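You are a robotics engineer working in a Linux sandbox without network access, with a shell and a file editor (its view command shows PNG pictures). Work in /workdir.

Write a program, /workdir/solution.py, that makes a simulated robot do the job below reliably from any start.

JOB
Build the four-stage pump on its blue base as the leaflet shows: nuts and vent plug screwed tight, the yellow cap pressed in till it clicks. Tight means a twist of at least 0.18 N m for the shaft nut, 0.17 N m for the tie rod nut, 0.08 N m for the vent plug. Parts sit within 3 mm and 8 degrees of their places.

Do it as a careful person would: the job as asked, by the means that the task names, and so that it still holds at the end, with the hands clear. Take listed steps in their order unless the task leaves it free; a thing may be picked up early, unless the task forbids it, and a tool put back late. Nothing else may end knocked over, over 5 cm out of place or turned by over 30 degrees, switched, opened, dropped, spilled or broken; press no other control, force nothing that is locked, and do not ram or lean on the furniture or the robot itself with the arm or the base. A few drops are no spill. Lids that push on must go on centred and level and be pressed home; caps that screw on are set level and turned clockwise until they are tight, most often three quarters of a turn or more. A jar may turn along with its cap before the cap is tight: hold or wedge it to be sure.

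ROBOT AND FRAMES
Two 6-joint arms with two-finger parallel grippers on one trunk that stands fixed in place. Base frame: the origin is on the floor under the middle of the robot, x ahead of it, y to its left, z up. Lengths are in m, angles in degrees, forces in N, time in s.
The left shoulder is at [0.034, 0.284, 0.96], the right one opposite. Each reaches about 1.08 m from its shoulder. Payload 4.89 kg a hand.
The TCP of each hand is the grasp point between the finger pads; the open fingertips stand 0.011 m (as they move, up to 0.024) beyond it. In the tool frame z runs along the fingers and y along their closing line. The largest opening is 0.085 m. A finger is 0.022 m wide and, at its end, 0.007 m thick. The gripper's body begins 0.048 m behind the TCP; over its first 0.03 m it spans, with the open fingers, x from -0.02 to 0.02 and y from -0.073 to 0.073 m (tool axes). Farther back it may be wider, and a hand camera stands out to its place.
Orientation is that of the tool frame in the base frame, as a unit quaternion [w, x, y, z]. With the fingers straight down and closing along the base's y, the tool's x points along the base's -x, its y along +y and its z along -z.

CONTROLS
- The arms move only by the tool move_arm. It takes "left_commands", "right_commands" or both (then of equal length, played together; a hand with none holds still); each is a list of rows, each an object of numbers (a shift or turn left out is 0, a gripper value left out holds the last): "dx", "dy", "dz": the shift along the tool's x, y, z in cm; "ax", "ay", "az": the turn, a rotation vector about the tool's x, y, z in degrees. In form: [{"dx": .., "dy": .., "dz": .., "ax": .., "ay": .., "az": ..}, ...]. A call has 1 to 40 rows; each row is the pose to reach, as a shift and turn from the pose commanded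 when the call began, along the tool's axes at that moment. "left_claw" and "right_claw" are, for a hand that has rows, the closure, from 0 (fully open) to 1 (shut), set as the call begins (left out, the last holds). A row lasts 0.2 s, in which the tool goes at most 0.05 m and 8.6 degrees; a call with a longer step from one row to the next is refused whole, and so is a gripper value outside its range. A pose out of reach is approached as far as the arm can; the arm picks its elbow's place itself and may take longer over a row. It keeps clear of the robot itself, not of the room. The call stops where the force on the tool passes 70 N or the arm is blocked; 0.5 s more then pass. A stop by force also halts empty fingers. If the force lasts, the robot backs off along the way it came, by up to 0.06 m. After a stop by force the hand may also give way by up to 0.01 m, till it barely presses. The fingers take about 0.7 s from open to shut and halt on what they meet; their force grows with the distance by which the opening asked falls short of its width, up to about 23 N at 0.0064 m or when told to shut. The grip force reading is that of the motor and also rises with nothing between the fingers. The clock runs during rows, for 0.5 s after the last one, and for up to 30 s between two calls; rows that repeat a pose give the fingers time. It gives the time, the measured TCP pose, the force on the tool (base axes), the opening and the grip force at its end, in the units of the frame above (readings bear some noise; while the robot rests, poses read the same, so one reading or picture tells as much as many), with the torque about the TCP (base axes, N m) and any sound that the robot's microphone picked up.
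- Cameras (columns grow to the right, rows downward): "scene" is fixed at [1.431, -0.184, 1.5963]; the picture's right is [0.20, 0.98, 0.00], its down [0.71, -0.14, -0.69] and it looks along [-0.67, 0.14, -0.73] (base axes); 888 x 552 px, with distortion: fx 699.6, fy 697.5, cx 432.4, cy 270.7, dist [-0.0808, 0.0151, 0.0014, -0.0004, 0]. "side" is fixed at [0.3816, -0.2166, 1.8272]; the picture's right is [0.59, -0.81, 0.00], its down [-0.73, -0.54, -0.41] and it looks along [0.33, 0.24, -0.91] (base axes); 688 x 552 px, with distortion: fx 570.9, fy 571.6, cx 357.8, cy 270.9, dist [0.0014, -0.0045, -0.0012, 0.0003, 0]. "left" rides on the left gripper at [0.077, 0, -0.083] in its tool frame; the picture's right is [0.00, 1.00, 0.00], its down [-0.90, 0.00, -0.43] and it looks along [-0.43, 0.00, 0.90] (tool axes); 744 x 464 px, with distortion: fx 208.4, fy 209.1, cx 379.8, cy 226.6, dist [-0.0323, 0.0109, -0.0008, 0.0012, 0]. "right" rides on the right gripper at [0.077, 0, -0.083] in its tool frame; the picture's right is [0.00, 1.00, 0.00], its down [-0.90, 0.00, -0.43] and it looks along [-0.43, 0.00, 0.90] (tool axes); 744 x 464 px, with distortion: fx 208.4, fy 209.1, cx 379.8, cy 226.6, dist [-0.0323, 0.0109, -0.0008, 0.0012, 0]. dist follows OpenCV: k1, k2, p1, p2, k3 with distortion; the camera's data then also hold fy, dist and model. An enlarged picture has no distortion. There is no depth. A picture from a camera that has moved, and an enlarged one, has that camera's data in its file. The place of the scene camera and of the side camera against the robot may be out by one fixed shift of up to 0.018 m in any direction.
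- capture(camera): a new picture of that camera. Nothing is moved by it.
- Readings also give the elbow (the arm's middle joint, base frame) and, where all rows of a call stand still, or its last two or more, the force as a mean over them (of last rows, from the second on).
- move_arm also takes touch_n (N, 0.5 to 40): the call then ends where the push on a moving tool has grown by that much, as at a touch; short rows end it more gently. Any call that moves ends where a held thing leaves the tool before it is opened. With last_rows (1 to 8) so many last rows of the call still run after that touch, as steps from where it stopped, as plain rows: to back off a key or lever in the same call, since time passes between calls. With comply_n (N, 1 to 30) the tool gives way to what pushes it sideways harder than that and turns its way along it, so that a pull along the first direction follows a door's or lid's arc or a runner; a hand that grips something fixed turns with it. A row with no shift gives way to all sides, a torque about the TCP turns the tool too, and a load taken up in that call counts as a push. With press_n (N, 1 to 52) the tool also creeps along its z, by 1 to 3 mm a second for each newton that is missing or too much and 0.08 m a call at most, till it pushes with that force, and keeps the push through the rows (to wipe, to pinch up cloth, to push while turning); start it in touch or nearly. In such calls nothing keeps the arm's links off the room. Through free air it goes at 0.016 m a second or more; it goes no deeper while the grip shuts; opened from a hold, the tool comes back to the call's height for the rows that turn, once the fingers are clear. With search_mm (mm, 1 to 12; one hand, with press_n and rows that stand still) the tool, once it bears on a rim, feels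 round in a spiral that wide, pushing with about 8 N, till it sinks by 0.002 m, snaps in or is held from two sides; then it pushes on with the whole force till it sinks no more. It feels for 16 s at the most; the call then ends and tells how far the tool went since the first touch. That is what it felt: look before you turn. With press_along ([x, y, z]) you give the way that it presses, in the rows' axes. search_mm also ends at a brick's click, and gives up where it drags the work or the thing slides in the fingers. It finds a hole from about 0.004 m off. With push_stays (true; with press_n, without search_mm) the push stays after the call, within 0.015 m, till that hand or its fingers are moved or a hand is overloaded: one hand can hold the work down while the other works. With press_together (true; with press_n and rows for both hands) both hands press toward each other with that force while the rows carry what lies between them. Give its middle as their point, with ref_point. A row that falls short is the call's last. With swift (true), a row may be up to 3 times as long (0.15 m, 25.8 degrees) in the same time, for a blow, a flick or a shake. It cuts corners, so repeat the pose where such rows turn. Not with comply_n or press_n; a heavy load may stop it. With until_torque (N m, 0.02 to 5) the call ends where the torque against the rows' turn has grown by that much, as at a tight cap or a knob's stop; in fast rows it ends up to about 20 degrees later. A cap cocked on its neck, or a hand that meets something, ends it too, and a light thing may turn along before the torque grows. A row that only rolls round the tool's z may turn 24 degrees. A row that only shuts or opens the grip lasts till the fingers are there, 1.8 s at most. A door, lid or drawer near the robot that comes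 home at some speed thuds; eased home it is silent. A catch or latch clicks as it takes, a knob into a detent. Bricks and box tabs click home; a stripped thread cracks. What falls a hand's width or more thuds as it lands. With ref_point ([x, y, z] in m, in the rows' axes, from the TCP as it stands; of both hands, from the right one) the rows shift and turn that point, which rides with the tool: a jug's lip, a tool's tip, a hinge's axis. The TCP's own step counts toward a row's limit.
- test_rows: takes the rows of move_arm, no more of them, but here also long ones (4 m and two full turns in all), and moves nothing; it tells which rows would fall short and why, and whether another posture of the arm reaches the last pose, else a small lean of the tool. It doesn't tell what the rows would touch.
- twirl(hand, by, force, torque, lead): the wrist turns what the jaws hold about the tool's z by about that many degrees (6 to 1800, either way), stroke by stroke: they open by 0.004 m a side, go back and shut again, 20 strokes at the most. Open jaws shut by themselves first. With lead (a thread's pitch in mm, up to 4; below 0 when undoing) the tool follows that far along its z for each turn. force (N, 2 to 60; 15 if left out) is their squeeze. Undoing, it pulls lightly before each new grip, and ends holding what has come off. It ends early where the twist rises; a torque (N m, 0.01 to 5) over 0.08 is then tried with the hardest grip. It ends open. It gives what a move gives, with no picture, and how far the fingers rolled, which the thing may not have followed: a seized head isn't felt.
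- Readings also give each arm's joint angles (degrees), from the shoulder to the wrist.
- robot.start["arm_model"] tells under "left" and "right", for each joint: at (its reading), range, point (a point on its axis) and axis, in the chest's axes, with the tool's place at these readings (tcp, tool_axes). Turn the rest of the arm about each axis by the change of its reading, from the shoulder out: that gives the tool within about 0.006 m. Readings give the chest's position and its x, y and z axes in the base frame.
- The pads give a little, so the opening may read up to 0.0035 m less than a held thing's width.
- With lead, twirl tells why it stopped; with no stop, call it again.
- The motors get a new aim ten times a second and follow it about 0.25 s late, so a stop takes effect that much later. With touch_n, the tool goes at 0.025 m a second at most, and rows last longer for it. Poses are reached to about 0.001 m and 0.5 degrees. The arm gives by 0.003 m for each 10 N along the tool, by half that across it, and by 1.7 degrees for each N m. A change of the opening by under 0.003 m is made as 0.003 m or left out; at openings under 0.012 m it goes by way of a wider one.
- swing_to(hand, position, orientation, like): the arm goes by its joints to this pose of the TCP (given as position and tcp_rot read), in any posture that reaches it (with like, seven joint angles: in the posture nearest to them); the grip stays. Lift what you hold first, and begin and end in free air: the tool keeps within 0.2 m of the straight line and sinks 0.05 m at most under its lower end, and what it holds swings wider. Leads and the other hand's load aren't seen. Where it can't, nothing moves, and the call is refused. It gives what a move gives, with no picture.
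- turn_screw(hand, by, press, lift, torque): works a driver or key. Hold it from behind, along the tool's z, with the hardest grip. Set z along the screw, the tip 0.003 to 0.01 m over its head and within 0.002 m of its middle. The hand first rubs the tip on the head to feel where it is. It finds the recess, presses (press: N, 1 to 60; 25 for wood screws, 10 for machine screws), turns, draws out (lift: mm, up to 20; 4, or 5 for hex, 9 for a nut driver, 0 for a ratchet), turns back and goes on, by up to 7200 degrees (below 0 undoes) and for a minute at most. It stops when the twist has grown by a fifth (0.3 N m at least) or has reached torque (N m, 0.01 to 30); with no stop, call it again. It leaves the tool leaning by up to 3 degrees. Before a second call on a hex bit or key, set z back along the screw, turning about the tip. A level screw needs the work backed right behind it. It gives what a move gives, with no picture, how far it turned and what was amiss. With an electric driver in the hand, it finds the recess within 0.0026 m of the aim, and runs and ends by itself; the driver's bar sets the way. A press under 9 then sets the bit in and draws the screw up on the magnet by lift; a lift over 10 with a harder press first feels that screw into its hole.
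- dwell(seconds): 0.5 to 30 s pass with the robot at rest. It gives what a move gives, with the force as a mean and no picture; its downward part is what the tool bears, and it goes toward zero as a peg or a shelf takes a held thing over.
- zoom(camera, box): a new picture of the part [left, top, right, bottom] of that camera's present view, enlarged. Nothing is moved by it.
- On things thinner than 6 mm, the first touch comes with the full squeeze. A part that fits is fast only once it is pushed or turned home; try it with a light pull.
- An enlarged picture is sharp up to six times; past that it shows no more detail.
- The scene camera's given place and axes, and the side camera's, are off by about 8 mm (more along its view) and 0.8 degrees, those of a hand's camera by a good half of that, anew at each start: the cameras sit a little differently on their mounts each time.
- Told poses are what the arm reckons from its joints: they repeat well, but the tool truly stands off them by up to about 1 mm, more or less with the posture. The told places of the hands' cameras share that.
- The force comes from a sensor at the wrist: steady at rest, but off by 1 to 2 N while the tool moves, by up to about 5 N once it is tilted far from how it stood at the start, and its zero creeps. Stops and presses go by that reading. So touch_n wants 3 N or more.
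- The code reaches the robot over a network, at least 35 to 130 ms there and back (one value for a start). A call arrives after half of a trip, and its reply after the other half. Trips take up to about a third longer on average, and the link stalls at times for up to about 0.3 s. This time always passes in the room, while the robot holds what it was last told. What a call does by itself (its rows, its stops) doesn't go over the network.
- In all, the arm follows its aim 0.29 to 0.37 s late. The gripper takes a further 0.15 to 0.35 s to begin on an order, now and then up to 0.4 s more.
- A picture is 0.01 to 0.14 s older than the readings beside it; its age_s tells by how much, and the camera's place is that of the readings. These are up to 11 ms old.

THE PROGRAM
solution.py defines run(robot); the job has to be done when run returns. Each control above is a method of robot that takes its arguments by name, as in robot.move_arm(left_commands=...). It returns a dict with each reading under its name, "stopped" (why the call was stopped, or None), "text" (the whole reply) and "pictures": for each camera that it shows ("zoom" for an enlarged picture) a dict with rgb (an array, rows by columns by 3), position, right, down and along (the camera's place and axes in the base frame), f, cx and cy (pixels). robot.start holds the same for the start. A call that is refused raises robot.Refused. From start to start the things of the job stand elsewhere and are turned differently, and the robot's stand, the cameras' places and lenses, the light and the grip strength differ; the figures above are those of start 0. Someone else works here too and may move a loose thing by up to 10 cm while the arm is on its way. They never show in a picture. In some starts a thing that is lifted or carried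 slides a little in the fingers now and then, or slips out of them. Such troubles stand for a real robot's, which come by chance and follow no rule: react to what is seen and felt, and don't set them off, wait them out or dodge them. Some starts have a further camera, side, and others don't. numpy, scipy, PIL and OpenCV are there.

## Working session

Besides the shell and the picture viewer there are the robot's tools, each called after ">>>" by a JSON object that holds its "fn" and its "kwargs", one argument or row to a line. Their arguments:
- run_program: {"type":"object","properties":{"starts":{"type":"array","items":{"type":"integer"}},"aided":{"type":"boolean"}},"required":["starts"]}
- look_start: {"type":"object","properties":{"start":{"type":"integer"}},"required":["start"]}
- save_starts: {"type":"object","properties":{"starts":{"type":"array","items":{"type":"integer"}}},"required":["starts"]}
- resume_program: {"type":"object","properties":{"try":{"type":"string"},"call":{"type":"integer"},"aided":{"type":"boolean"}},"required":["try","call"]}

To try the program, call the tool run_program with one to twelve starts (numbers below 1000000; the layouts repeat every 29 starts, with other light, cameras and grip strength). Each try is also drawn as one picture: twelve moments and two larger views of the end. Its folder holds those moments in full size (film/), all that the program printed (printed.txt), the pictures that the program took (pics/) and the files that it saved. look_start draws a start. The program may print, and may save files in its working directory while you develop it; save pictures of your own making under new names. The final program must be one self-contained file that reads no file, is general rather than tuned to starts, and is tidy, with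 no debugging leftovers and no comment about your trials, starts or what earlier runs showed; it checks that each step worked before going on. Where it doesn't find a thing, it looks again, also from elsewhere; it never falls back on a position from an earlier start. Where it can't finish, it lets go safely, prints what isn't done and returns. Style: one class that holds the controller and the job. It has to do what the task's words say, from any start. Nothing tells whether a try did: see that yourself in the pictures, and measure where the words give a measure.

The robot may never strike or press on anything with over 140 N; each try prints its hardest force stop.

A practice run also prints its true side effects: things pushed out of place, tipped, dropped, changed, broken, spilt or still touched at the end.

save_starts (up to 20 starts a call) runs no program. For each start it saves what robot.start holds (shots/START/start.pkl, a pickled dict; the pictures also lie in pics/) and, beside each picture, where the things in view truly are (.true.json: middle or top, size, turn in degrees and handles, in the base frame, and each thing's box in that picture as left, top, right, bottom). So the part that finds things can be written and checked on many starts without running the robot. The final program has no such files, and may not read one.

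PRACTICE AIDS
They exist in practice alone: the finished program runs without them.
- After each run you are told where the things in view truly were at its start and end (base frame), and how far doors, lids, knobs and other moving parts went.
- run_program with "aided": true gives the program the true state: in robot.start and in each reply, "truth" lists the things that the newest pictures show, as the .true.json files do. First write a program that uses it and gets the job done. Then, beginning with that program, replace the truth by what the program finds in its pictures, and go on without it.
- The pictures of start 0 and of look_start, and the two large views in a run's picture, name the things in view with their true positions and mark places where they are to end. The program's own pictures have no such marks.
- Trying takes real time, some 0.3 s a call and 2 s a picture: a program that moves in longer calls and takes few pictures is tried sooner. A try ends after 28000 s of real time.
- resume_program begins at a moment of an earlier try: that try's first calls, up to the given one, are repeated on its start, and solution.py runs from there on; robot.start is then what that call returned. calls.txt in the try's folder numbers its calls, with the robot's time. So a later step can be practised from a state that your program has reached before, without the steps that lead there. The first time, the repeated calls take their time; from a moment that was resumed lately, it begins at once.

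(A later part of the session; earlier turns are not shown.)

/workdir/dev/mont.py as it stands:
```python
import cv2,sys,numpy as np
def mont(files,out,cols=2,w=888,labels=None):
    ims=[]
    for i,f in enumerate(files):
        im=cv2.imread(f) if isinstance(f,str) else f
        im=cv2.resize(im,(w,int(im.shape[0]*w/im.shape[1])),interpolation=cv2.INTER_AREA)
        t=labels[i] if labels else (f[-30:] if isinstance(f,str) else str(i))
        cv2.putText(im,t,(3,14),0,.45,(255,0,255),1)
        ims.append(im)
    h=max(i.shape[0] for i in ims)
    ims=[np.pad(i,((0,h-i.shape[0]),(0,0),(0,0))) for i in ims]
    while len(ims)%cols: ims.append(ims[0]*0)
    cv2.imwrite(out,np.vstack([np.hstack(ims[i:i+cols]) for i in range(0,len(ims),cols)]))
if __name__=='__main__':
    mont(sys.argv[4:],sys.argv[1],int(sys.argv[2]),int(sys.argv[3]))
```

```bash
cd /workdir; mkdir -p src; cat > src/a_head.py <<'E'
"""Builds the four-stage pump: four times impeller, sleeve and chamber, then the shaft nut, the
discharge head, two tie rod nuts, the vent plug and the cap.

Lengths are in millimetres and angles in degrees; only the calls to the robot convert them.
A pose is a 4 x 4 matrix. A part's frame has its origin under the part's middle and z along its axis.
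"""
import itertools
from dataclasses import dataclass
from functools import cached_property

import cv2
import numpy as np
from scipy.optimize import least_squares
from scipy.spatial.transform import Rotation

HANDS = ("left", "right")
SIDE = {"left": 1, "right": -1}
UP = np.array([0.0, 0.0, 1.0])
BENCH = 740.0


@dataclass(frozen=True)
class Kind:
    """The look and the measures of one kind of part."""
    name: str
    colour: str
    radius: float
    height: float
    grip: float    # height of the fingertips over the part's foot when it is held
    face: tuple    # (radius, height) of a ring on the top face that shows the colour
    rims: tuple    # (radius, height) of the edges that show all round
    skirts: tuple  # (radius, height) of the edges that show on the camera's side alone


IMPELLER = Kind("impeller", "yellow", 23.5, 11, 1.0, (18, 7.3), ((23.5, 7.3), (12, 7.3), (8, 11)), ((23.5, 0),))
SLEEVE = Kind("sleeve", "black", 8.5, 11, 1.2, (6.5, 11), ((8.5, 11),), ((8.5, 0),))
CHAMBER = Kind("chamber", "grey", 30, 25, 7.0, (24.5, 25), ((30, 22), (11, 25)), ())
SHAFT_NUT = Kind("shaft nut", "grey", 13, 14, 2.5, (9, 14), ((13.1, 14), (5.1, 14)), ())
HEAD = Kind("discharge head", "blue", 30, 40, 10.0, (26, 30), ((30, 29),), ((30, 0),))
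ROD_NUT = Kind("tie rod nut", "yellow", 11, 14, 2.5, (7.5, 14), ((11.1, 14), (4.1, 14)), ((11.2, 4),))
PLUG = Kind("vent plug", "red", 10, 19, 8.0, (6, 19), ((10.1, 18),), ((10.2, 7),))
CAP = Kind("cap", "yellow", 12, 15, 7.0, (7, 15), ((12, 14),), ((12, 6),))
STEPS = (IMPELLER, SLEEVE, CHAMBER) * 4 + (SHAFT_NUT, HEAD, ROD_NUT, ROD_NUT, PLUG, CAP)
KINDS = tuple(dict.fromkeys(STEPS))

# The pump in its base's frame: the origin on the bench under the shaft, the inlet toward -x.
PLATE = (47.0, 72.0, 10.0)
ROD_Y = 47.0
ROD_TOP = 174.0
SHAFT_TOP = 144.0
VENT = (-18.0, 0.0, 40.0)  # the mouths of the head's two ports, in the head's frame
PORT = (15.0, 0.0, 38.0)


def pose(position=(0, 0, 0), turn=(0, 0, 0)):
    """The pose with this position and rotation vector."""
    matrix = np.eye(4)
    matrix[:3, :3] = cv2.Rodrigues(np.radians(np.asarray(turn, float)))[0]
    matrix[:3, 3] = position
    return matrix


def upright(position, yaw=0.0):
    return pose(position, (0, 0, yaw))


def shifted(matrix, shift):
    moved = matrix.copy()
    moved[:3, 3] += shift
    return moved


def apply(matrix, points):
    return np.asarray(points, float) @ matrix[:3, :3].T + matrix[:3, 3]


def turn_of(matrix):
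    return Rotation.from_matrix(matrix[:3, :3]).as_rotvec(degrees=True)


def yaw_of(matrix):
    return np.degrees(np.arctan2(-matrix[0, 1], matrix[1, 1]))


def tilt_of(matrix):
    return np.degrees(np.arccos(np.clip(matrix[2, 2], -1, 1)))


def wrapped(angle):
    return (angle + 180) % 360 - 180


def apart(a, b):
    """The level distance between two poses."""
    return float(np.linalg.norm(a[:2, 3] - b[:2, 3]))


def ring(radius, height, centre=(0, 0), count=48):
    """Points on a level circle: each row holds a position and the tangent there."""
    angle = (np.arange(count) + 0.5) * 2 * np.pi / count
    cos, sin, zero = np.cos(angle), np.sin(angle), np.zeros(count)
    return np.c_[centre[0] + radius * cos, centre[1] + radius * sin, zero + height, -sin, cos, zero]


def facing(edges, eye):
    """The edge points whose outer side looks toward the eye."""
    sight = eye - edges[:, :3]
    return edges[np.sum(np.cross(edges[:, 3:], UP) * sight, axis=1) > 0.03 * np.linalg.norm(sight, axis=1)]


def part_edges(kind, eye):
    """The edges of a part that show from the eye, both in the part's frame."""
    edges = [ring(*rim) for rim in kind.rims] + [facing(ring(*skirt), eye) for skirt in kind.skirts]
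    if kind is HEAD:
        edges = [edge[np.abs(edge[:, 0]) > 9] for edge in edges]
        edges += [ring(8, VENT[2], VENT, 24), ring(13, PORT[2], PORT, 32)]
        for y in (-ROD_Y, ROD_Y):
            ear = ring(9, 29, (0, y), 24)
            edges += [ear[np.abs(ear[:, 1]) > ROD_Y - 4], ring(4.5, 30, (0, y), 12)]
    return np.vstack(edges)


def base_edges(eye, bare):
    """The edges of the base that show from the eye; a bare base shows its seat and shaft too."""
    x, y, z = PLATE
    corners = np.array([(x, -y, z - 1), (x, y, z - 1), (-x, y, z - 1), (-x, -y, z - 1)])
    edges = []
    for a, b in zip(corners, np.roll(corners, -1, axis=0)):
        side = np.c_[np.linspace(a, b, 26)[1:-1], np.tile((b - a) / np.linalg.norm(b - a), (24, 1))]
        if len(facing(side, eye)):
            side[:, 2] = 1
        edges.append(side)
    edges += [ring(2.8, ROD_TOP - 1, (0, rod), 16) for rod in (-ROD_Y, ROD_Y)]
    if bare:
        edges += [ring(26.7, 39, count=96), ring(3.8, SHAFT_TOP - 1, count=16)]
    return np.vstack(edges)


E
cat > src/b_view.py <<'E'
@dataclass(eq=False)
class Part:
    kind: Kind
    pose: np.ndarray
    score: float = 0.0


def sample(image, pixels):
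    pixels = pixels.astype(np.float32)
    return cv2.remap(image, pixels[..., 0], pixels[..., 1], cv2.INTER_LINEAR)


class View:
    """One picture without distortion, and what can be measured in it."""

    def __init__(self, picture, camera):
        self.image = cv2.GaussianBlur(picture["rgb"].astype(np.float32), (0, 0), 0.8)
        self.focal = picture["f"]
        self.centre = np.array([picture["cx"], picture["cy"]])
        self.size = np.array(self.image.shape[1::-1])
        self.camera = camera

    @property
    def eye(self):
        return self.camera[:3, 3]

    def project(self, points):
        local = (points - self.eye) @ self.camera[:3, :3]
        return self.focal * local[..., :2] / np.maximum(local[..., 2:], 1) + self.centre

    def ground(self, pixel, height):
        ray = self.camera[:3, :3] @ np.append((pixel - self.centre) / self.focal, 1)
        return self.eye + ray * (height - self.eye[2]) / min(ray[2], -0.2)

    def shows(self, points, margin=2):
        pixels = self.project(points)
        return np.all((pixels > margin) & (pixels < self.size - 1 - margin), axis=-1)

    @cached_property
    def colours(self):
        """A mask for each colour. Colours are judged against the green mat, which cancels the light."""
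        log = np.log(self.image + 6)
        few = log[::4, ::4].reshape(-1, 3)
        green = (2 * few[:, 1] - few[:, 0] - few[:, 2] > 0.2) & (few[:, 1] > few[:, [0, 2]].max(axis=1))
        log -= np.median(few[green] if green.any() else few, axis=0)
        red, light, blue = log[..., 0] - log[..., 1], log[..., 1], log[..., 2] - log[..., 1]
        masks = {
            "mat": (np.abs(red) < 0.14) & (np.abs(blue) < 0.14) & (light > -0.8),
            "yellow": (red > 0.22) & (red < 0.95) & (blue < -0.1) & (light > -1.0),
            "red": (red > 0.85) & (blue > -0.1),
            "blue": (blue > 0.42) & (red < 0.3),
            "black": (light < -0.55) & (red > 0.08) & (red < 0.6) & (blue > 0) & (blue < 0.42),
            "grey": (light > -0.45) & (red > 0.14) & (red < 0.6) & (blue > 0) & (blue < 0.42),
        }
        return {name: mask.astype(np.float32) for name, mask in masks.items()}

    def share(self, colour, points):
        """The share of these points that show the colour."""
        return float(sample(self.colours[colour], self.project(points)[None]).mean())

    def contrast(self, pixels, normals, reach):
        """Edge strength (0 to 1) along each normal, at every pixel from -reach to reach."""
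        along = pixels[:, None] + normals[:, None] * np.arange(-reach - 1, reach + 2)[:, None]
        profile = sample(self.image, along)
        level = cv2.blur(profile.mean(axis=2), (9, 1)) + 25
        step = np.linalg.norm(profile[:, 2:] - profile[:, :-2], axis=2) / level[:, 1:-1]
        step *= np.all((along[:, 1:-1] > 2) & (along[:, 1:-1] < self.size - 3), axis=2)
        return step / (step + 0.2)

    def fit(self, edges, start, spans):
        """Lays a model's edges on those of the picture.

        spans tells how far to search in x, y, z and about x, y, z of the model's frame.
        Returns the pose and the share of the edge points that found an edge.
        """
        spans = np.array(spans, float)
        free = np.flatnonzero(spans)
        edges = edges[self.shows(apply(start, edges[:, :3]))]
        if len(edges) < 20:
            return start, 0.0

        def moved(matrix, amounts):
            change = np.zeros(6)
            change[free] = amounts
            return matrix @ pose(change[:3], change[3:])

        def linearised(matrix):
            pixels = self.project(apply(matrix, edges[:, :3]))
            tangents = self.project(apply(matrix, edges[:, :3] + 0.1 * edges[:, 3:])) - pixels
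            normals = tangents[:, ::-1] * (1, -1) / (np.linalg.norm(tangents, axis=1, keepdims=True) + 1e-9)
            shifts = [self.project(apply(moved(matrix, nudge), edges[:, :3])) - pixels
                      for nudge in 0.1 * np.eye(len(free))]
            return pixels, normals, 10 * np.sum(np.array(shifts) * normals, axis=2).T

        found, spans = start, spans[free]
        count = {1: 41, 2: 25, 3: 15, 4: 9}.get(len(free), 5)
        while True:
            pixels, normals, slope = linearised(found)
            sweep = np.abs(slope) @ spans
            reach, slack = int(sweep.max()) + 2, float(np.median(sweep)) / (count - 1)
            strength = cv2.dilate(self.contrast(pixels, normals, reach), np.ones((1, 2 * int(slack / 2) + 1)))
            strength = cv2.GaussianBlur(strength, (0, 1), max(0.5, slack / 2))
            grid = np.stack(np.meshgrid(*[np.linspace(-s, s, count) for s in spans]), -1).reshape(-1, len(free))
            columns = np.rint(grid @ slope.T).astype(int) + reach
            found = moved(found, grid[strength[np.arange(len(edges)), columns].sum(axis=1).argmax()])
            spans = spans * min(0.6, 3.5 / (count - 1))
            if slack < 1.2:
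                break
        tolerance = max(1.2, 0.45 * self.focal / np.linalg.norm(found[:3, 3] - self.eye))
        reach = int(2 * tolerance) + 2
        rows, offsets = np.arange(len(edges)), np.arange(1 - reach, reach)
        for _ in range(4):
            pixels, normals, slope = linearised(found)
            strength = self.contrast(pixels, normals, reach)
            before, middle, after = strength[:, :-2], strength[:, 1:-1], strength[:, 2:]
            peaks = middle * (middle >= before) * (middle > after)
            best = (peaks * np.exp(-0.25 * (offsets / tolerance) ** 2)).argmax(axis=1)
            a, b, c = before[rows, best], middle[rows, best], after[rows, best]
            miss = offsets[best] + np.clip(0.5 * (c - a) / np.maximum(2 * b - a - c, 1e-6), -0.5, 0.5)
            weight = np.minimum(peaks[rows, best], 0.5) / (1 + (miss / tolerance) ** 2)
            weighted = slope * weight[:, None]
            change = np.linalg.solve(weighted.T @ weighted + 0.05 * np.eye(len(free)), weighted.T @ (miss * weight))
            found = moved(found, change)
        return found, float(np.mean((peaks[rows, best] > 0.25) & (np.abs(miss) < tolerance)))

    def fit_part(self, kind, start, spans):
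        edges = part_edges(kind, apply(np.linalg.inv(start), self.eye))
        found, support = self.fit(edges, start, spans)
        return Part(kind, found, support * min(1.0, self.face_share(kind, found) / (0.55 if kind is HEAD else 0.8)))

    def face_share(self, kind, where):
        return self.share(kind.colour, apply(where, ring(*kind.face)[:, :3]))

    def fit_base(self, start, spans, bare):
        return self.fit(base_edges(apply(np.linalg.inv(start), self.eye), bare), start, spans)

    def blobs(self, colour, radius, height):
        """The middles of patches of a colour that are about this wide, on the level plane at this height."""
        corners = [self.ground(self.size * corner, height)[:2] for corner in ((0, 0), (0, 1), (1, 0), (1, 1))]
        low, high = np.maximum(np.min(corners, 0), (450, -900)), np.minimum(np.max(corners, 0), (1300, 900))
        cell = radius / 6
        if np.any(high - low < 2 * cell):
            return []
        points = np.stack(np.meshgrid(*map(np.arange, low, high, (cell, cell)), [height]), -1)[:, :, 0]
        distance = np.hypot(*np.mgrid[-12:13, -12:13])
        inner, outer = distance <= 6, (distance > 9) & (distance <= 12)
        mask = sample(self.colours[colour], self.project(points))
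        response = cv2.filter2D(mask, -1, inner / inner.sum() - outer / outer.sum())
        response = cv2.GaussianBlur(response, (0, 0), 1.5)
        return points[(response > 0.33) & (response == cv2.dilate(response, np.ones((9, 9))))]

    def find_base(self, bench):
        """The pose of the bare base and its score."""
        fits = [(None, 0.0)]
        for seat in self.blobs("grey", 27, bench + 39):
            if self.share("blue", seat + ring(33, -3)[:, :3]) < 0.6:
                continue
            for yaw in range(0, 180, 30):
                found, score = self.fit_base(upright((*seat[:2], bench), yaw), (6, 6, 0, 0, 0, 16), True)
                found, score = self.fit_base(found, (3, 3, 10, 0, 0, 1), True)
                inlet = np.array([(-57, y, 33) for y in range(-6, 7)])
                found = max((found, found @ upright((0, 0, 0), 180)), key=lambda base: max(
                    self.share("yellow", apply(base, inlet + (x, 0, 0))) for x in range(-4, 5)))
                if self.shows(apply(found, ring(70, 10)[:, :3])).all():
                    fits.append((found, score))
        return max(fits, key=lambda fit: fit[1])

    def find_parts(self, bench, kinds=KINDS):
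        """The parts that stand upright on the mat."""
        found = []
        for kind in kinds:
            for blob in self.blobs(kind.colour, kind.radius, bench + 0.8 * kind.face[1]):
                if self.share("mat", blob + ring(kind.radius + 16, 0)[:, :3]) < 0.2:
                    continue
                foot, span = (*blob[:2], bench), 3 + kind.radius / 5
                if kind is HEAD:
                    part = max((self.fit_part(kind, upright(foot, yaw), (14, 14, 0, 0, 0, 16))
                                for yaw in range(0, 360, 30)), key=lambda fit: fit.score)
                else:
                    part = self.fit_part(kind, upright(foot), (span, span, 0, 0, 0, 0))
                if part.score > 0.3 and self.shows(apply(part.pose, ring(kind.radius, kind.face[1])[:, :3])).all():
                    found.append(part)
        return found


E
cat > dev/ev1.py <<'E'
import sys,pickle,glob,json,time
exec(open('src/a_head.py').read()+open('src/b_view.py').read())
def told(c):
    M=np.eye(4);M[:3,:3]=Rotation.from_matrix(np.array([c['right'],c['down'],c['along']]).T).as_matrix();M[:3,3]=np.array(c['position'])*1e3;return M
def truth(i):
    th={}
    for f in glob.glob(f'shots/{i}/pics/*.true.json'):
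        for t in json.load(open(f))['things']: th[tuple(t['centre'])]=t
    return list(th.values())
if __name__=='__main__':
  from collections import defaultdict
  G=defaultdict(list);F=defaultdict(list);M=defaultdict(list)
  for i in (0,3,5,8,11,12,16,18):
    T=truth(i)
    for j,c in enumerate(pickle.load(open(f'runs/007_start{i}/shots.pkl','rb'))):
        if c['tag']!='survey':continue
        v=View(c,told(c));t0=time.time();ps=v.find_parts(740);t1=time.time()
        b,s=v.find_base(740)
        if b is not None: print(i,j,'base',b[:3,3].round(1),yaw_of(b).round(1),round(s,2),round(t1-t0,2),round(time.time()-t1,2))
        for p in ps:
            t=min(T,key=lambda t:np.linalg.norm(np.array(t['centre'][:2])*1e3-p.pose[:2,3])); d=np.linalg.norm(np.array(t['centre'][:2])*1e3-p.pose[:2,3])
            if d<20 and p.kind.name in t['name']: G[p.kind.name].append(p.score)
            elif d>20 and p.kind in(CAP,PLUG): G[p.kind.name].append(p.score)
            else: F[p.kind.name,t['name'] if d<35 else '-'].append(p.score)
        for t in T:
            P=np.array(t['centre'])*1e3
            if v.shows(P+ring(t['size'][0]*500+10,0)[:,:3]).all() and not any(p.kind.name in t['name'] and np.linalg.norm(P[:2]-p.pose[:2,3])<20 for p in ps): M[t['name']].append((i,j))
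  for k,x in G.items():print('good',k,len(x),np.percentile(x,[0,10,50,100]).round(2))
  for k,x in F.items():print('false',k,len(x),np.percentile(x,[0,50,90,100]).round(2))
  print(dict(M))
E
python3 dev/ev1.py
```

```text
0 3 base [842.7 -58.7 732.4] -0.1 0.79 0.31 0.27
0 10 base [837.7 -47.9 734.1] 0.3 0.69 0.62 0.22
3 3 base [840.7  48.2 732.4] -0.0 0.83 0.46 0.19
3 10 base [838.5  53.  735.8] -0.5 0.7 0.58 0.2
5 3 base [840.3  50.4 725. ] -0.1 0.81 0.48 0.2
5 10 base [837.8  57.8 739.9] 0.1 0.72 0.54 0.2
8 3 base [834.9  46.1 732. ] -0.3 0.79 0.33 0.21
8 10 base [843.6  49.3 730.8] -1.8 0.71 0.52 0.2
11 1 base [889.  146.5 733.3] 1.3 0.81 0.4 0.18
11 3 base [886.8 147.8 732.5] -0.0 0.81 0.61 0.16
12 3 base [833.2  40.2 734.3] 0.5 0.81 0.56 0.24
12 10 base [834.2  51.3 735.1] -0.2 0.68 0.53 0.26
16 3 base [838.3  46.1 727.3] 0.1 0.85 0.28 0.19
16 10 base [830.1  49.5 737.5] 0.1 0.77 0.38 0.22
18 3 base [878.8  98.8 744.3] 1.3 0.69 0.55 0.16
good impeller 102 [0.64 0.85 0.91 1.  ]
good sleeve 110 [0.55 0.69 0.94 1.  ]
good shaft nut 29 [0.67 0.7  0.88 1.  ]
good tie rod nut 57 [0.5  0.72 0.81 0.98]
good cap 54 [0.3  0.4  0.74 1.  ]
good chamber 90 [0.45 0.61 0.96 1.  ]
good discharge head 19 [0.56 0.64 0.75 0.9 ]
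good vent plug 24 [0.75 0.79 0.99 1.  ]
false ('tie rod nut', 'stage impeller') 170 [0.3  0.35 0.48 0.68]
false ('cap', 'stage impeller') 186 [0.3  0.42 0.53 0.73]
false ('shaft nut', 'stage chamber') 250 [0.3  0.43 0.51 0.68]
false ('cap', 'tie rod nut') 56 [0.41 0.66 0.93 0.99]
false ('tie rod nut', '-') 41 [0.3  0.39 0.54 0.57]
false ('shaft nut', '-') 131 [0.3  0.41 0.5  0.72]
false ('discharge head', '-') 23 [0.3  0.34 0.38 0.41]
false ('tie rod nut', 'discharge head') 26 [0.31 0.44 0.5  0.53]
false ('cap', 'discharge head') 9 [0.33 0.39 0.52 0.53]
false ('chamber', '-') 10 [0.3  0.34 0.4  0.46]
false ('impeller', '-') 1 [0.55 0.55 0.55 0.55]
false ('sleeve', '-') 5 [0.31 0.42 0.61 0.63]
false ('sleeve', 'discharge head') 1 [0.86 0.86 0.86 0.86]
{'stage impeller': [(3, 0), (3, 1), (3, 1), (3, 2), (3, 9)], 'tie rod nut': [(3, 1), (3, 2), (3, 9), (3, 9)]}
```

```bash
cd /workdir; cat > dev/ev2.py <<'E'
from ev1 import *
from mont import mont
from collections import defaultdict
ims=[];C=defaultdict(list)
for i in (0,3,5,8,11,12,16,18):
    T=truth(i);S=pickle.load(open(f'runs/007_start{i}/shots.pkl','rb'))
    if i in(3,8,12,16): ims+=[S[3]['rgb'][...,::-1].copy(),S[10 if i!=3 else 9]['rgb'][...,::-1].copy()]
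    for j,c in enumerate(S):
        if c['tag']!='survey':continue
        v=View(c,told(c)); log=np.log(v.image+6); m=np.median(log[v.colours['mat']>0],axis=0); log-=m
        if j in(3,10): print(i,np.exp(m).round()-6,end=';')
        F=np.dstack([log[...,0]-log[...,1],log[...,1],log[...,2]-log[...,1]])
        for p in v.find_parts(740):
            if p.score>.76 and (p.kind is not CAP or min(np.linalg.norm(np.array(t['centre'][:2])*1e3-p.pose[:2,3]) for t in T)>30):
                f=sample(F,v.project(apply(p.pose,ring(*p.kind.face)[:,:3]))[None])[0]
                h=sample(F,v.project(apply(p.pose,ring(1.5,p.kind.face[1])[:,:3]))[None])[0]
                C[p.kind.name].append(np.r_[np.median(f,0),np.percentile(h[:,1],20)-np.median(f[:,1])])
print()
for k,x in C.items(): print(k,len(x),np.percentile(x,[0,50,100],axis=0).T.round(2).tolist())
mont(ims,'/tmp/a.png',4,480)
E
python3 dev/ev2.py
```

```text
0 [122. 157. 131.];0 [ 98. 129. 110.];3 [140. 169. 142.];3 [148. 178. 145.];5 [ 88. 111.  95.];5 [113. 133. 109.];8 [104. 133. 114.];8 [105. 142. 121.];11 [ 96. 120. 101.];11 [ 85. 107.  88.];12 [ 97. 120. 102.];12 [112. 140. 118.];16 [ 96. 135. 122.];16 [106. 132. 110.];18 [ 94. 113.  87.];18 [102. 124.  99.];
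impeller 100 [[0.24, 0.43, 0.49], [-0.25, 0.4, 0.56], [-0.68, -0.58, -0.31], [-1.59, -1.31, -0.8]]
sleeve 93 [[0.15, 0.21, 0.24], [-1.02, -0.82, -0.66], [0.09, 0.12, 0.35], [-1.68, -1.14, 0.09]]
shaft nut 22 [[0.18, 0.24, 0.25], [0.07, 0.58, 0.73], [0.09, 0.14, 0.21], [-2.02, -1.53, -1.16]]
tie rod nut 39 [[0.24, 0.45, 0.49], [-0.12, 0.34, 0.56], [-0.66, -0.59, -0.32], [-2.34, -1.74, -1.29]]
cap 25 [[0.24, 0.42, 0.47], [0.32, 0.37, 0.46], [-1.37, -0.89, -0.47], [-0.01, -0.0, 0.0]]
chamber 72 [[0.17, 0.24, 0.25], [-0.02, 0.4, 0.64], [0.12, 0.14, 0.19], [-2.5, -1.62, -1.23]]
discharge head 9 [[-0.08, 0.0, 0.02], [-0.43, -0.33, -0.24], [0.47, 0.55, 0.58], [-0.77, -0.29, 0.2]]
vent plug 23 [[0.94, 1.23, 1.47], [-0.74, -0.49, -0.38], [0.06, 0.09, 0.1], [-0.02, -0.01, 0.0]]
```

View /tmp/a.png

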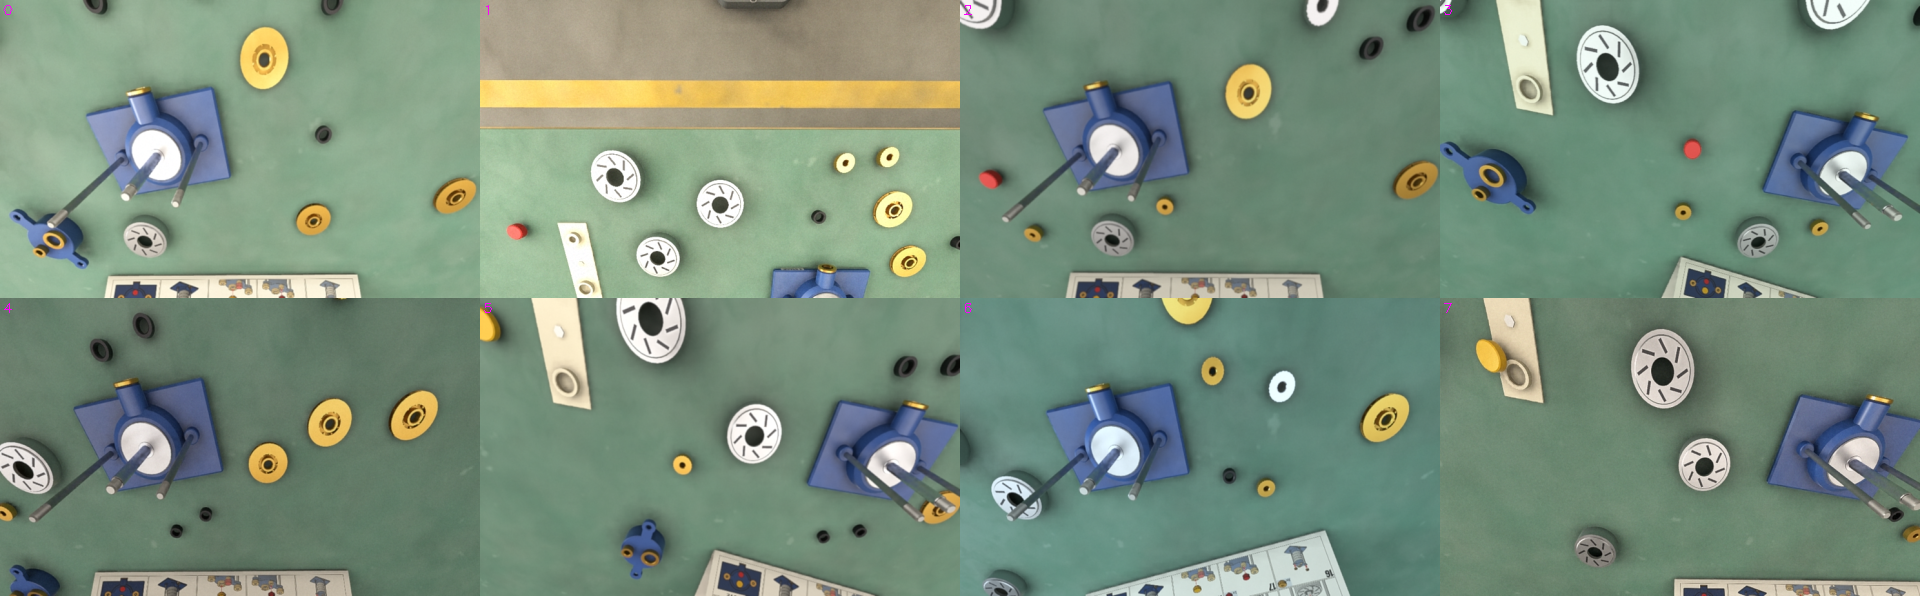

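```bash
cd /workdir; python3 - <<'E'
s=open('src/b_view.py').read()
s=s.replace('''"yellow": (red > 0.22) & (red < 0.95) & (blue < -0.1) & (light > -1.0),''','''"yellow": (red > 0.1) & (red < 0.95) & (blue < -0.1) & (red - blue > 0.33) & (light > -1.0),''')
s=s.replace('''"red": (red > 0.85) & (blue > -0.1),''','''"red": (red > 0.65) & (blue > -0.1),''')
s=s.replace('''"blue": (blue > 0.42) & (red < 0.3),''','''"blue": blue - red > 0.3,''')
s=s.replace('''(light < -0.55) & (red > 0.08) & (red < 0.6) & (blue > 0) & (blue < 0.42),''','''(light < -0.5) & (red > 0.08) & plain,''')
s=s.replace('''(light > -0.45) & (red > 0.14) & (red < 0.6) & (blue > 0) & (blue < 0.42),''','''(light > -0.45) & (red > 0.12) & plain,''')
s=s.replace('''        masks = {''','''        plain = (red < 0.6) & (blue > 0.03) & (blue - red < 0.25)
        masks = {''')
s=s.replace('(np.abs(red) < 0.14)','(np.abs(red) < 0.12)')
a=s.index('        return Part(kind, found, support *'); b=s.index('    def fit_base')
s=s[:a]+'''        return Part(kind, found, support * self.likeness(kind, found))

    def likeness(self, kind, where):
        """How well the colours suit a part at this pose (0 to 1): its face, its middle and its surroundings."""
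        def share(radius, height):
            return self.share(kind.colour, apply(where, ring(radius, height)[:, :3]))

        face = min(1.0, share(*kind.face) / (0.55 if kind is HEAD else 0.8))
        alone = min(1.0, 2 * (1 - share(kind.radius + 3, kind.face[1])))
        if kind in (ROD_NUT, SHAFT_NUT, CAP):
            middle, around = (sample(self.image, self.project(apply(where, ring(radius, kind.face[1])[:, :3]))[None])
                              for radius in (1.5, kind.face[0]))
            bored = np.percentile(middle[..., 1], 20) < 0.75 * np.median(around[..., 1])
            face *= bored != (kind is CAP)
        return face * alone

'''+s[b:]
s=s.replace("part.score > 0.3 and","part.score > 0.45 and")
s=s.replace('''        for kind in kinds:
            for blob in self.blobs(kind.colour, kind.radius, bench + 0.8 * kind.face[1]):
''','''        for kind in sorted(kinds, key=lambda kind: -kind.radius):
            for blob in self.blobs(kind.colour, kind.radius, bench + 0.8 * kind.face[1]):
                if any(self.covers(part, blob) for part in found):
                    continue
''')
s=s.replace('''    def find_parts''','''    def covers(self, part, point):
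        """Whether the line of sight to the point passes through the part."""
        middles = [part.pose[:3, 3] + height * UP for height in (0, part.kind.height)]
        return any(np.linalg.norm(self.ground(self.project(point), middle[2]) - middle) < part.kind.radius
                   for middle in middles)

    def find_parts''')
open('src/b_view.py','w').write(s)
E
python3 dev/ev1.py | grep -v base
cat > dev/ev3.py <<'E'
from ev1 import *
def tcp(c):
    h=c['cam'];q=c['st'][h+'_tcp_rot'];M=np.eye(4);M[:3,:3]=Rotation.from_quat(q[1:]+q[:1]).as_matrix();M[:3,3]=np.array(c['st'][h+'_position'])*1e3;return M
for i in (0,3,5,8,11,12,16,18):
  S=pickle.load(open(f'runs/007_start{i}/shots.pkl','rb'));T=truth(i)
  for h in HANDS:
    cs=[c for c in S if c['cam']==h and c['tag']=='survey']; X=np.eye(4)
    for it in range(2):
        marks=[];obs=[]
        for c in cs:
            v=View(c,told(c)@X)
            for p in v.find_parts(740):
                if p.score<.65: continue
                k=next((k for k,m in enumerate(marks) if m.kind is p.kind and apart(m.pose,p.pose)<25),None)
                if k is None: marks.append(p);k=len(marks)-1
                obs.append((c,v,k,v.project(apply(p.pose,(0,0,p.kind.face[1])))))
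        def res(x):
            r=[];X=pose(x[:3],x[3:6])
            for c,v,k,uv in obs:
                v.camera=told(c)@X; r.append(v.ground(uv,740+marks[k].kind.face[1])[:2])
            r=np.array(r);ks=np.array([o[2] for o in obs]); res.m=[r[ks==k].mean(0) for k in range(len(marks))]
            return np.r_[(r-np.array(res.m)[ks]).ravel()/.2,x[:3]/4,x[3:]/.4]
        s=least_squares(res,np.zeros(6),loss='soft_l1');X=pose(s.x[:3],s.x[3:])
    e=np.array([min((m-np.array(t['centre'][:2])*1e3 for t in T),key=np.linalg.norm) for m in res.m]);e=e[np.abs(e).max(1)<5]
    c=[c for c in S if c['cam']==h and c['tag']=='fingers'][0]
    N=np.mean([np.linalg.inv(tcp(d))@told(d) for d in cs],0)
    v=View(c,N@X)
    ed=np.vstack([np.c_[np.full(20,11),sg*np.linspace(10,15,20),np.full(20,22.),np.tile((0,1,0),(20,1))] for sg in(1,-1)]+[np.c_[np.full(20,11),np.full(20,sg*16.),np.linspace(12,21,20),np.tile((0,0,1),(20,1))] for sg in(1,-1)])
    f,sc=v.fit(ed,np.eye(4),(0,1,4,0,0,0))
    print(i,h,len(obs),len(marks),s.x.round(2),'sd',np.sqrt(np.diag(np.linalg.inv(s.jac.T@s.jac))).round(2),'rms',(s.fun[:-6].std()*.2).round(2),'err',e.mean(0).round(1),e.std(0).round(1),'fing',f[1:3,3].round(2),round(sc,2))
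print(N.round(4))
E
python3 dev/ev3.py
```

```text
good impeller 106 [0.47 0.84 0.91 1.  ]
good sleeve 110 [0.55 0.71 0.95 1.  ]
good shaft nut 29 [0.67 0.7  0.88 1.  ]
good tie rod nut 57 [0.5  0.73 0.81 0.98]
good cap 30 [0.66 0.76 0.9  1.  ]
good chamber 89 [0.46 0.63 0.96 1.  ]
good discharge head 16 [0.56 0.64 0.76 0.9 ]
good vent plug 25 [0.75 0.79 0.99 1.  ]
false ('impeller', '-') 1 [0.47 0.47 0.47 0.47]
false ('shaft nut', 'stage chamber') 1 [0.53 0.53 0.53 0.53]
false ('tie rod nut', 'discharge head') 3 [0.46 0.47 0.5  0.5 ]
false ('chamber', '-') 1 [0.46 0.46 0.46 0.46]
false ('sleeve', '-') 1 [0.45 0.45 0.45 0.45]
{'stage impeller': [(3, 1)], 'tie rod nut': [(3, 1), (3, 2), (3, 9), (3, 9)], 'stage chamber': [(8, 7)], 'discharge head': [(18, 10)]}
0 left 26 13 [-2.46 -2.39 -5.16  0.14  0.44  0.23] sd [0.46 0.66 0.2  0.1  0.06 0.03] rms 0.2 err [-0.1 -1.1] [0.4 0.5] fing [ 0.2  -1.87] 0.74
0 right 26 14 [-1.85  0.04 -2.04 -0.08 -0.02  0.22] sd [0.43 0.79 0.21 0.13 0.06 0.03] rms 0.13 err [ 1.  -0.8] [0.4 0.5] fing [-0.49 -0.07] 0.75
3 left 31 14 [-2.07 -1.07 -0.71  0.2  -0.04  0.  ] sd [0.29 0.59 0.2  0.09 0.04 0.02] rms 0.17 err [0.3 0.5] [0.4 0.2] fing [-0.74 -2.19] 0.71
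3 right 20 10 [-0.45  1.96 -1.54  0.25  0.21 -0.12] sd [0.44 0.97 0.32 0.17 0.07 0.03] rms 0.12 err [1.2 1.4] [0.4 0.7] fing [-0.22 -1.16] 0.75
5 left 43 14 [-2.    2.66 -5.29  0.12 -0.45 -0.23] sd [0.2  0.37 0.11 0.06 0.03 0.02] rms 0.15 err [-0.2 -0.4] [0.3 0.3] fing [-0.6  -2.05] 0.7
5 right 15 9 [-0.95 -6.72  1.83 -0.42 -0.32  0.02] sd [0.46 1.16 0.34 0.19 0.06 0.04] rms 0.05 err [-0.3 -0.7] [0.4 0.6] fing [-1.04  0.24] 0.76
8 left 35 14 [ 0.34  0.33  1.   -0.21  0.13 -0.16] sd [0.26 0.38 0.18 0.06 0.04 0.02] rms 0.2 err [0.  0.2] [0.3 0.3] fing [ 1.   -0.86] 0.74
8 right 24 11 [  2.97   0.29 -10.67  -0.15   0.18  -0.52] sd [0.27 0.66 0.17 0.11 0.04 0.02] rms 0.08 err [-0.4  0.2] [0.3 0.4] fing [-0.4  -0.02] 0.72
11 left 42 15 [ 1.9   1.68 -3.87 -0.34  0.02 -0.05] sd [0.25 0.44 0.12 0.07 0.03 0.02] rms 0.17 err [1.  0.5] [0.4 0.4] fing [-0.89 -0.53] 0.72
11 right 21 10 [ 3.35 -0.46  5.1  -0.19 -0.58  0.11] sd [0.4  0.58 0.21 0.1  0.06 0.03] rms 0.13 err [1.  0.8] [0.5 0.4] fing [-0.07 -1.45] 0.74
12 left 32 13 [ 5.88  0.71  4.56 -0.09 -0.25  0.47] sd [0.28 0.49 0.18 0.08 0.04 0.02] rms 0.09 err [-0.2 -0.4] [0.4 0.3] fing [-0.48 -1.28] 0.75
12 right 25 12 [ 1.06  1.65 -2.91 -0.17 -0.31  0.34] sd [0.27 0.59 0.14 0.09 0.04 0.02] rms 0.12 err [-0.6  0.3] [0.4 0.3] fing [-0.21 -2.48] 0.74
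16 left 37 13 [ 1.39  1.36 -2.78 -0.04 -0.21 -0.05] sd [0.24 0.49 0.15 0.08 0.03 0.02] rms 0.14 err [-0.2  0.1] [0.4 0.6] fing [-0.76 -0.49] 0.75
16 right 26 13 [ 4.27  2.63  7.93 -0.01  0.    0.17] sd [0.54 0.8  0.28 0.13 0.09 0.04] rms 0.36 err [ 0.2 -0.1] [0.4 0.5] fing [ 0.48 -0.45] 0.71
18 left 35 15 [-4.85  1.47 13.19  0.16  0.65  0.46] sd [0.22 0.39 0.12 0.06 0.03 0.02] rms 0.09 err [-0.1 -1.2] [0.4 0.4] fing [ 0.46 -1.14] 0.76
18 right 17 8 [-0.62  6.08 11.1  -0.23 -0.32 -0.06] sd [0.4  0.55 0.21 0.1  0.05 0.03] rms 0.08 err [-0.2 -0.9] [0.3 0.4] fing [-0.98 -1.5 ] 0.74
[[ 7.00000e-04 -9.02900e-01 -4.29800e-01  7.73747e+01]
 [ 1.00000e+00  9.00000e-04 -1.00000e-04 -4.76200e-01]
 [ 5.00000e-04 -4.29800e-01  9.02900e-01 -8.29631e+01]
 [ 0.00000e+00  0.00000e+00  0.00000e+00  1.00000e+00]]
```

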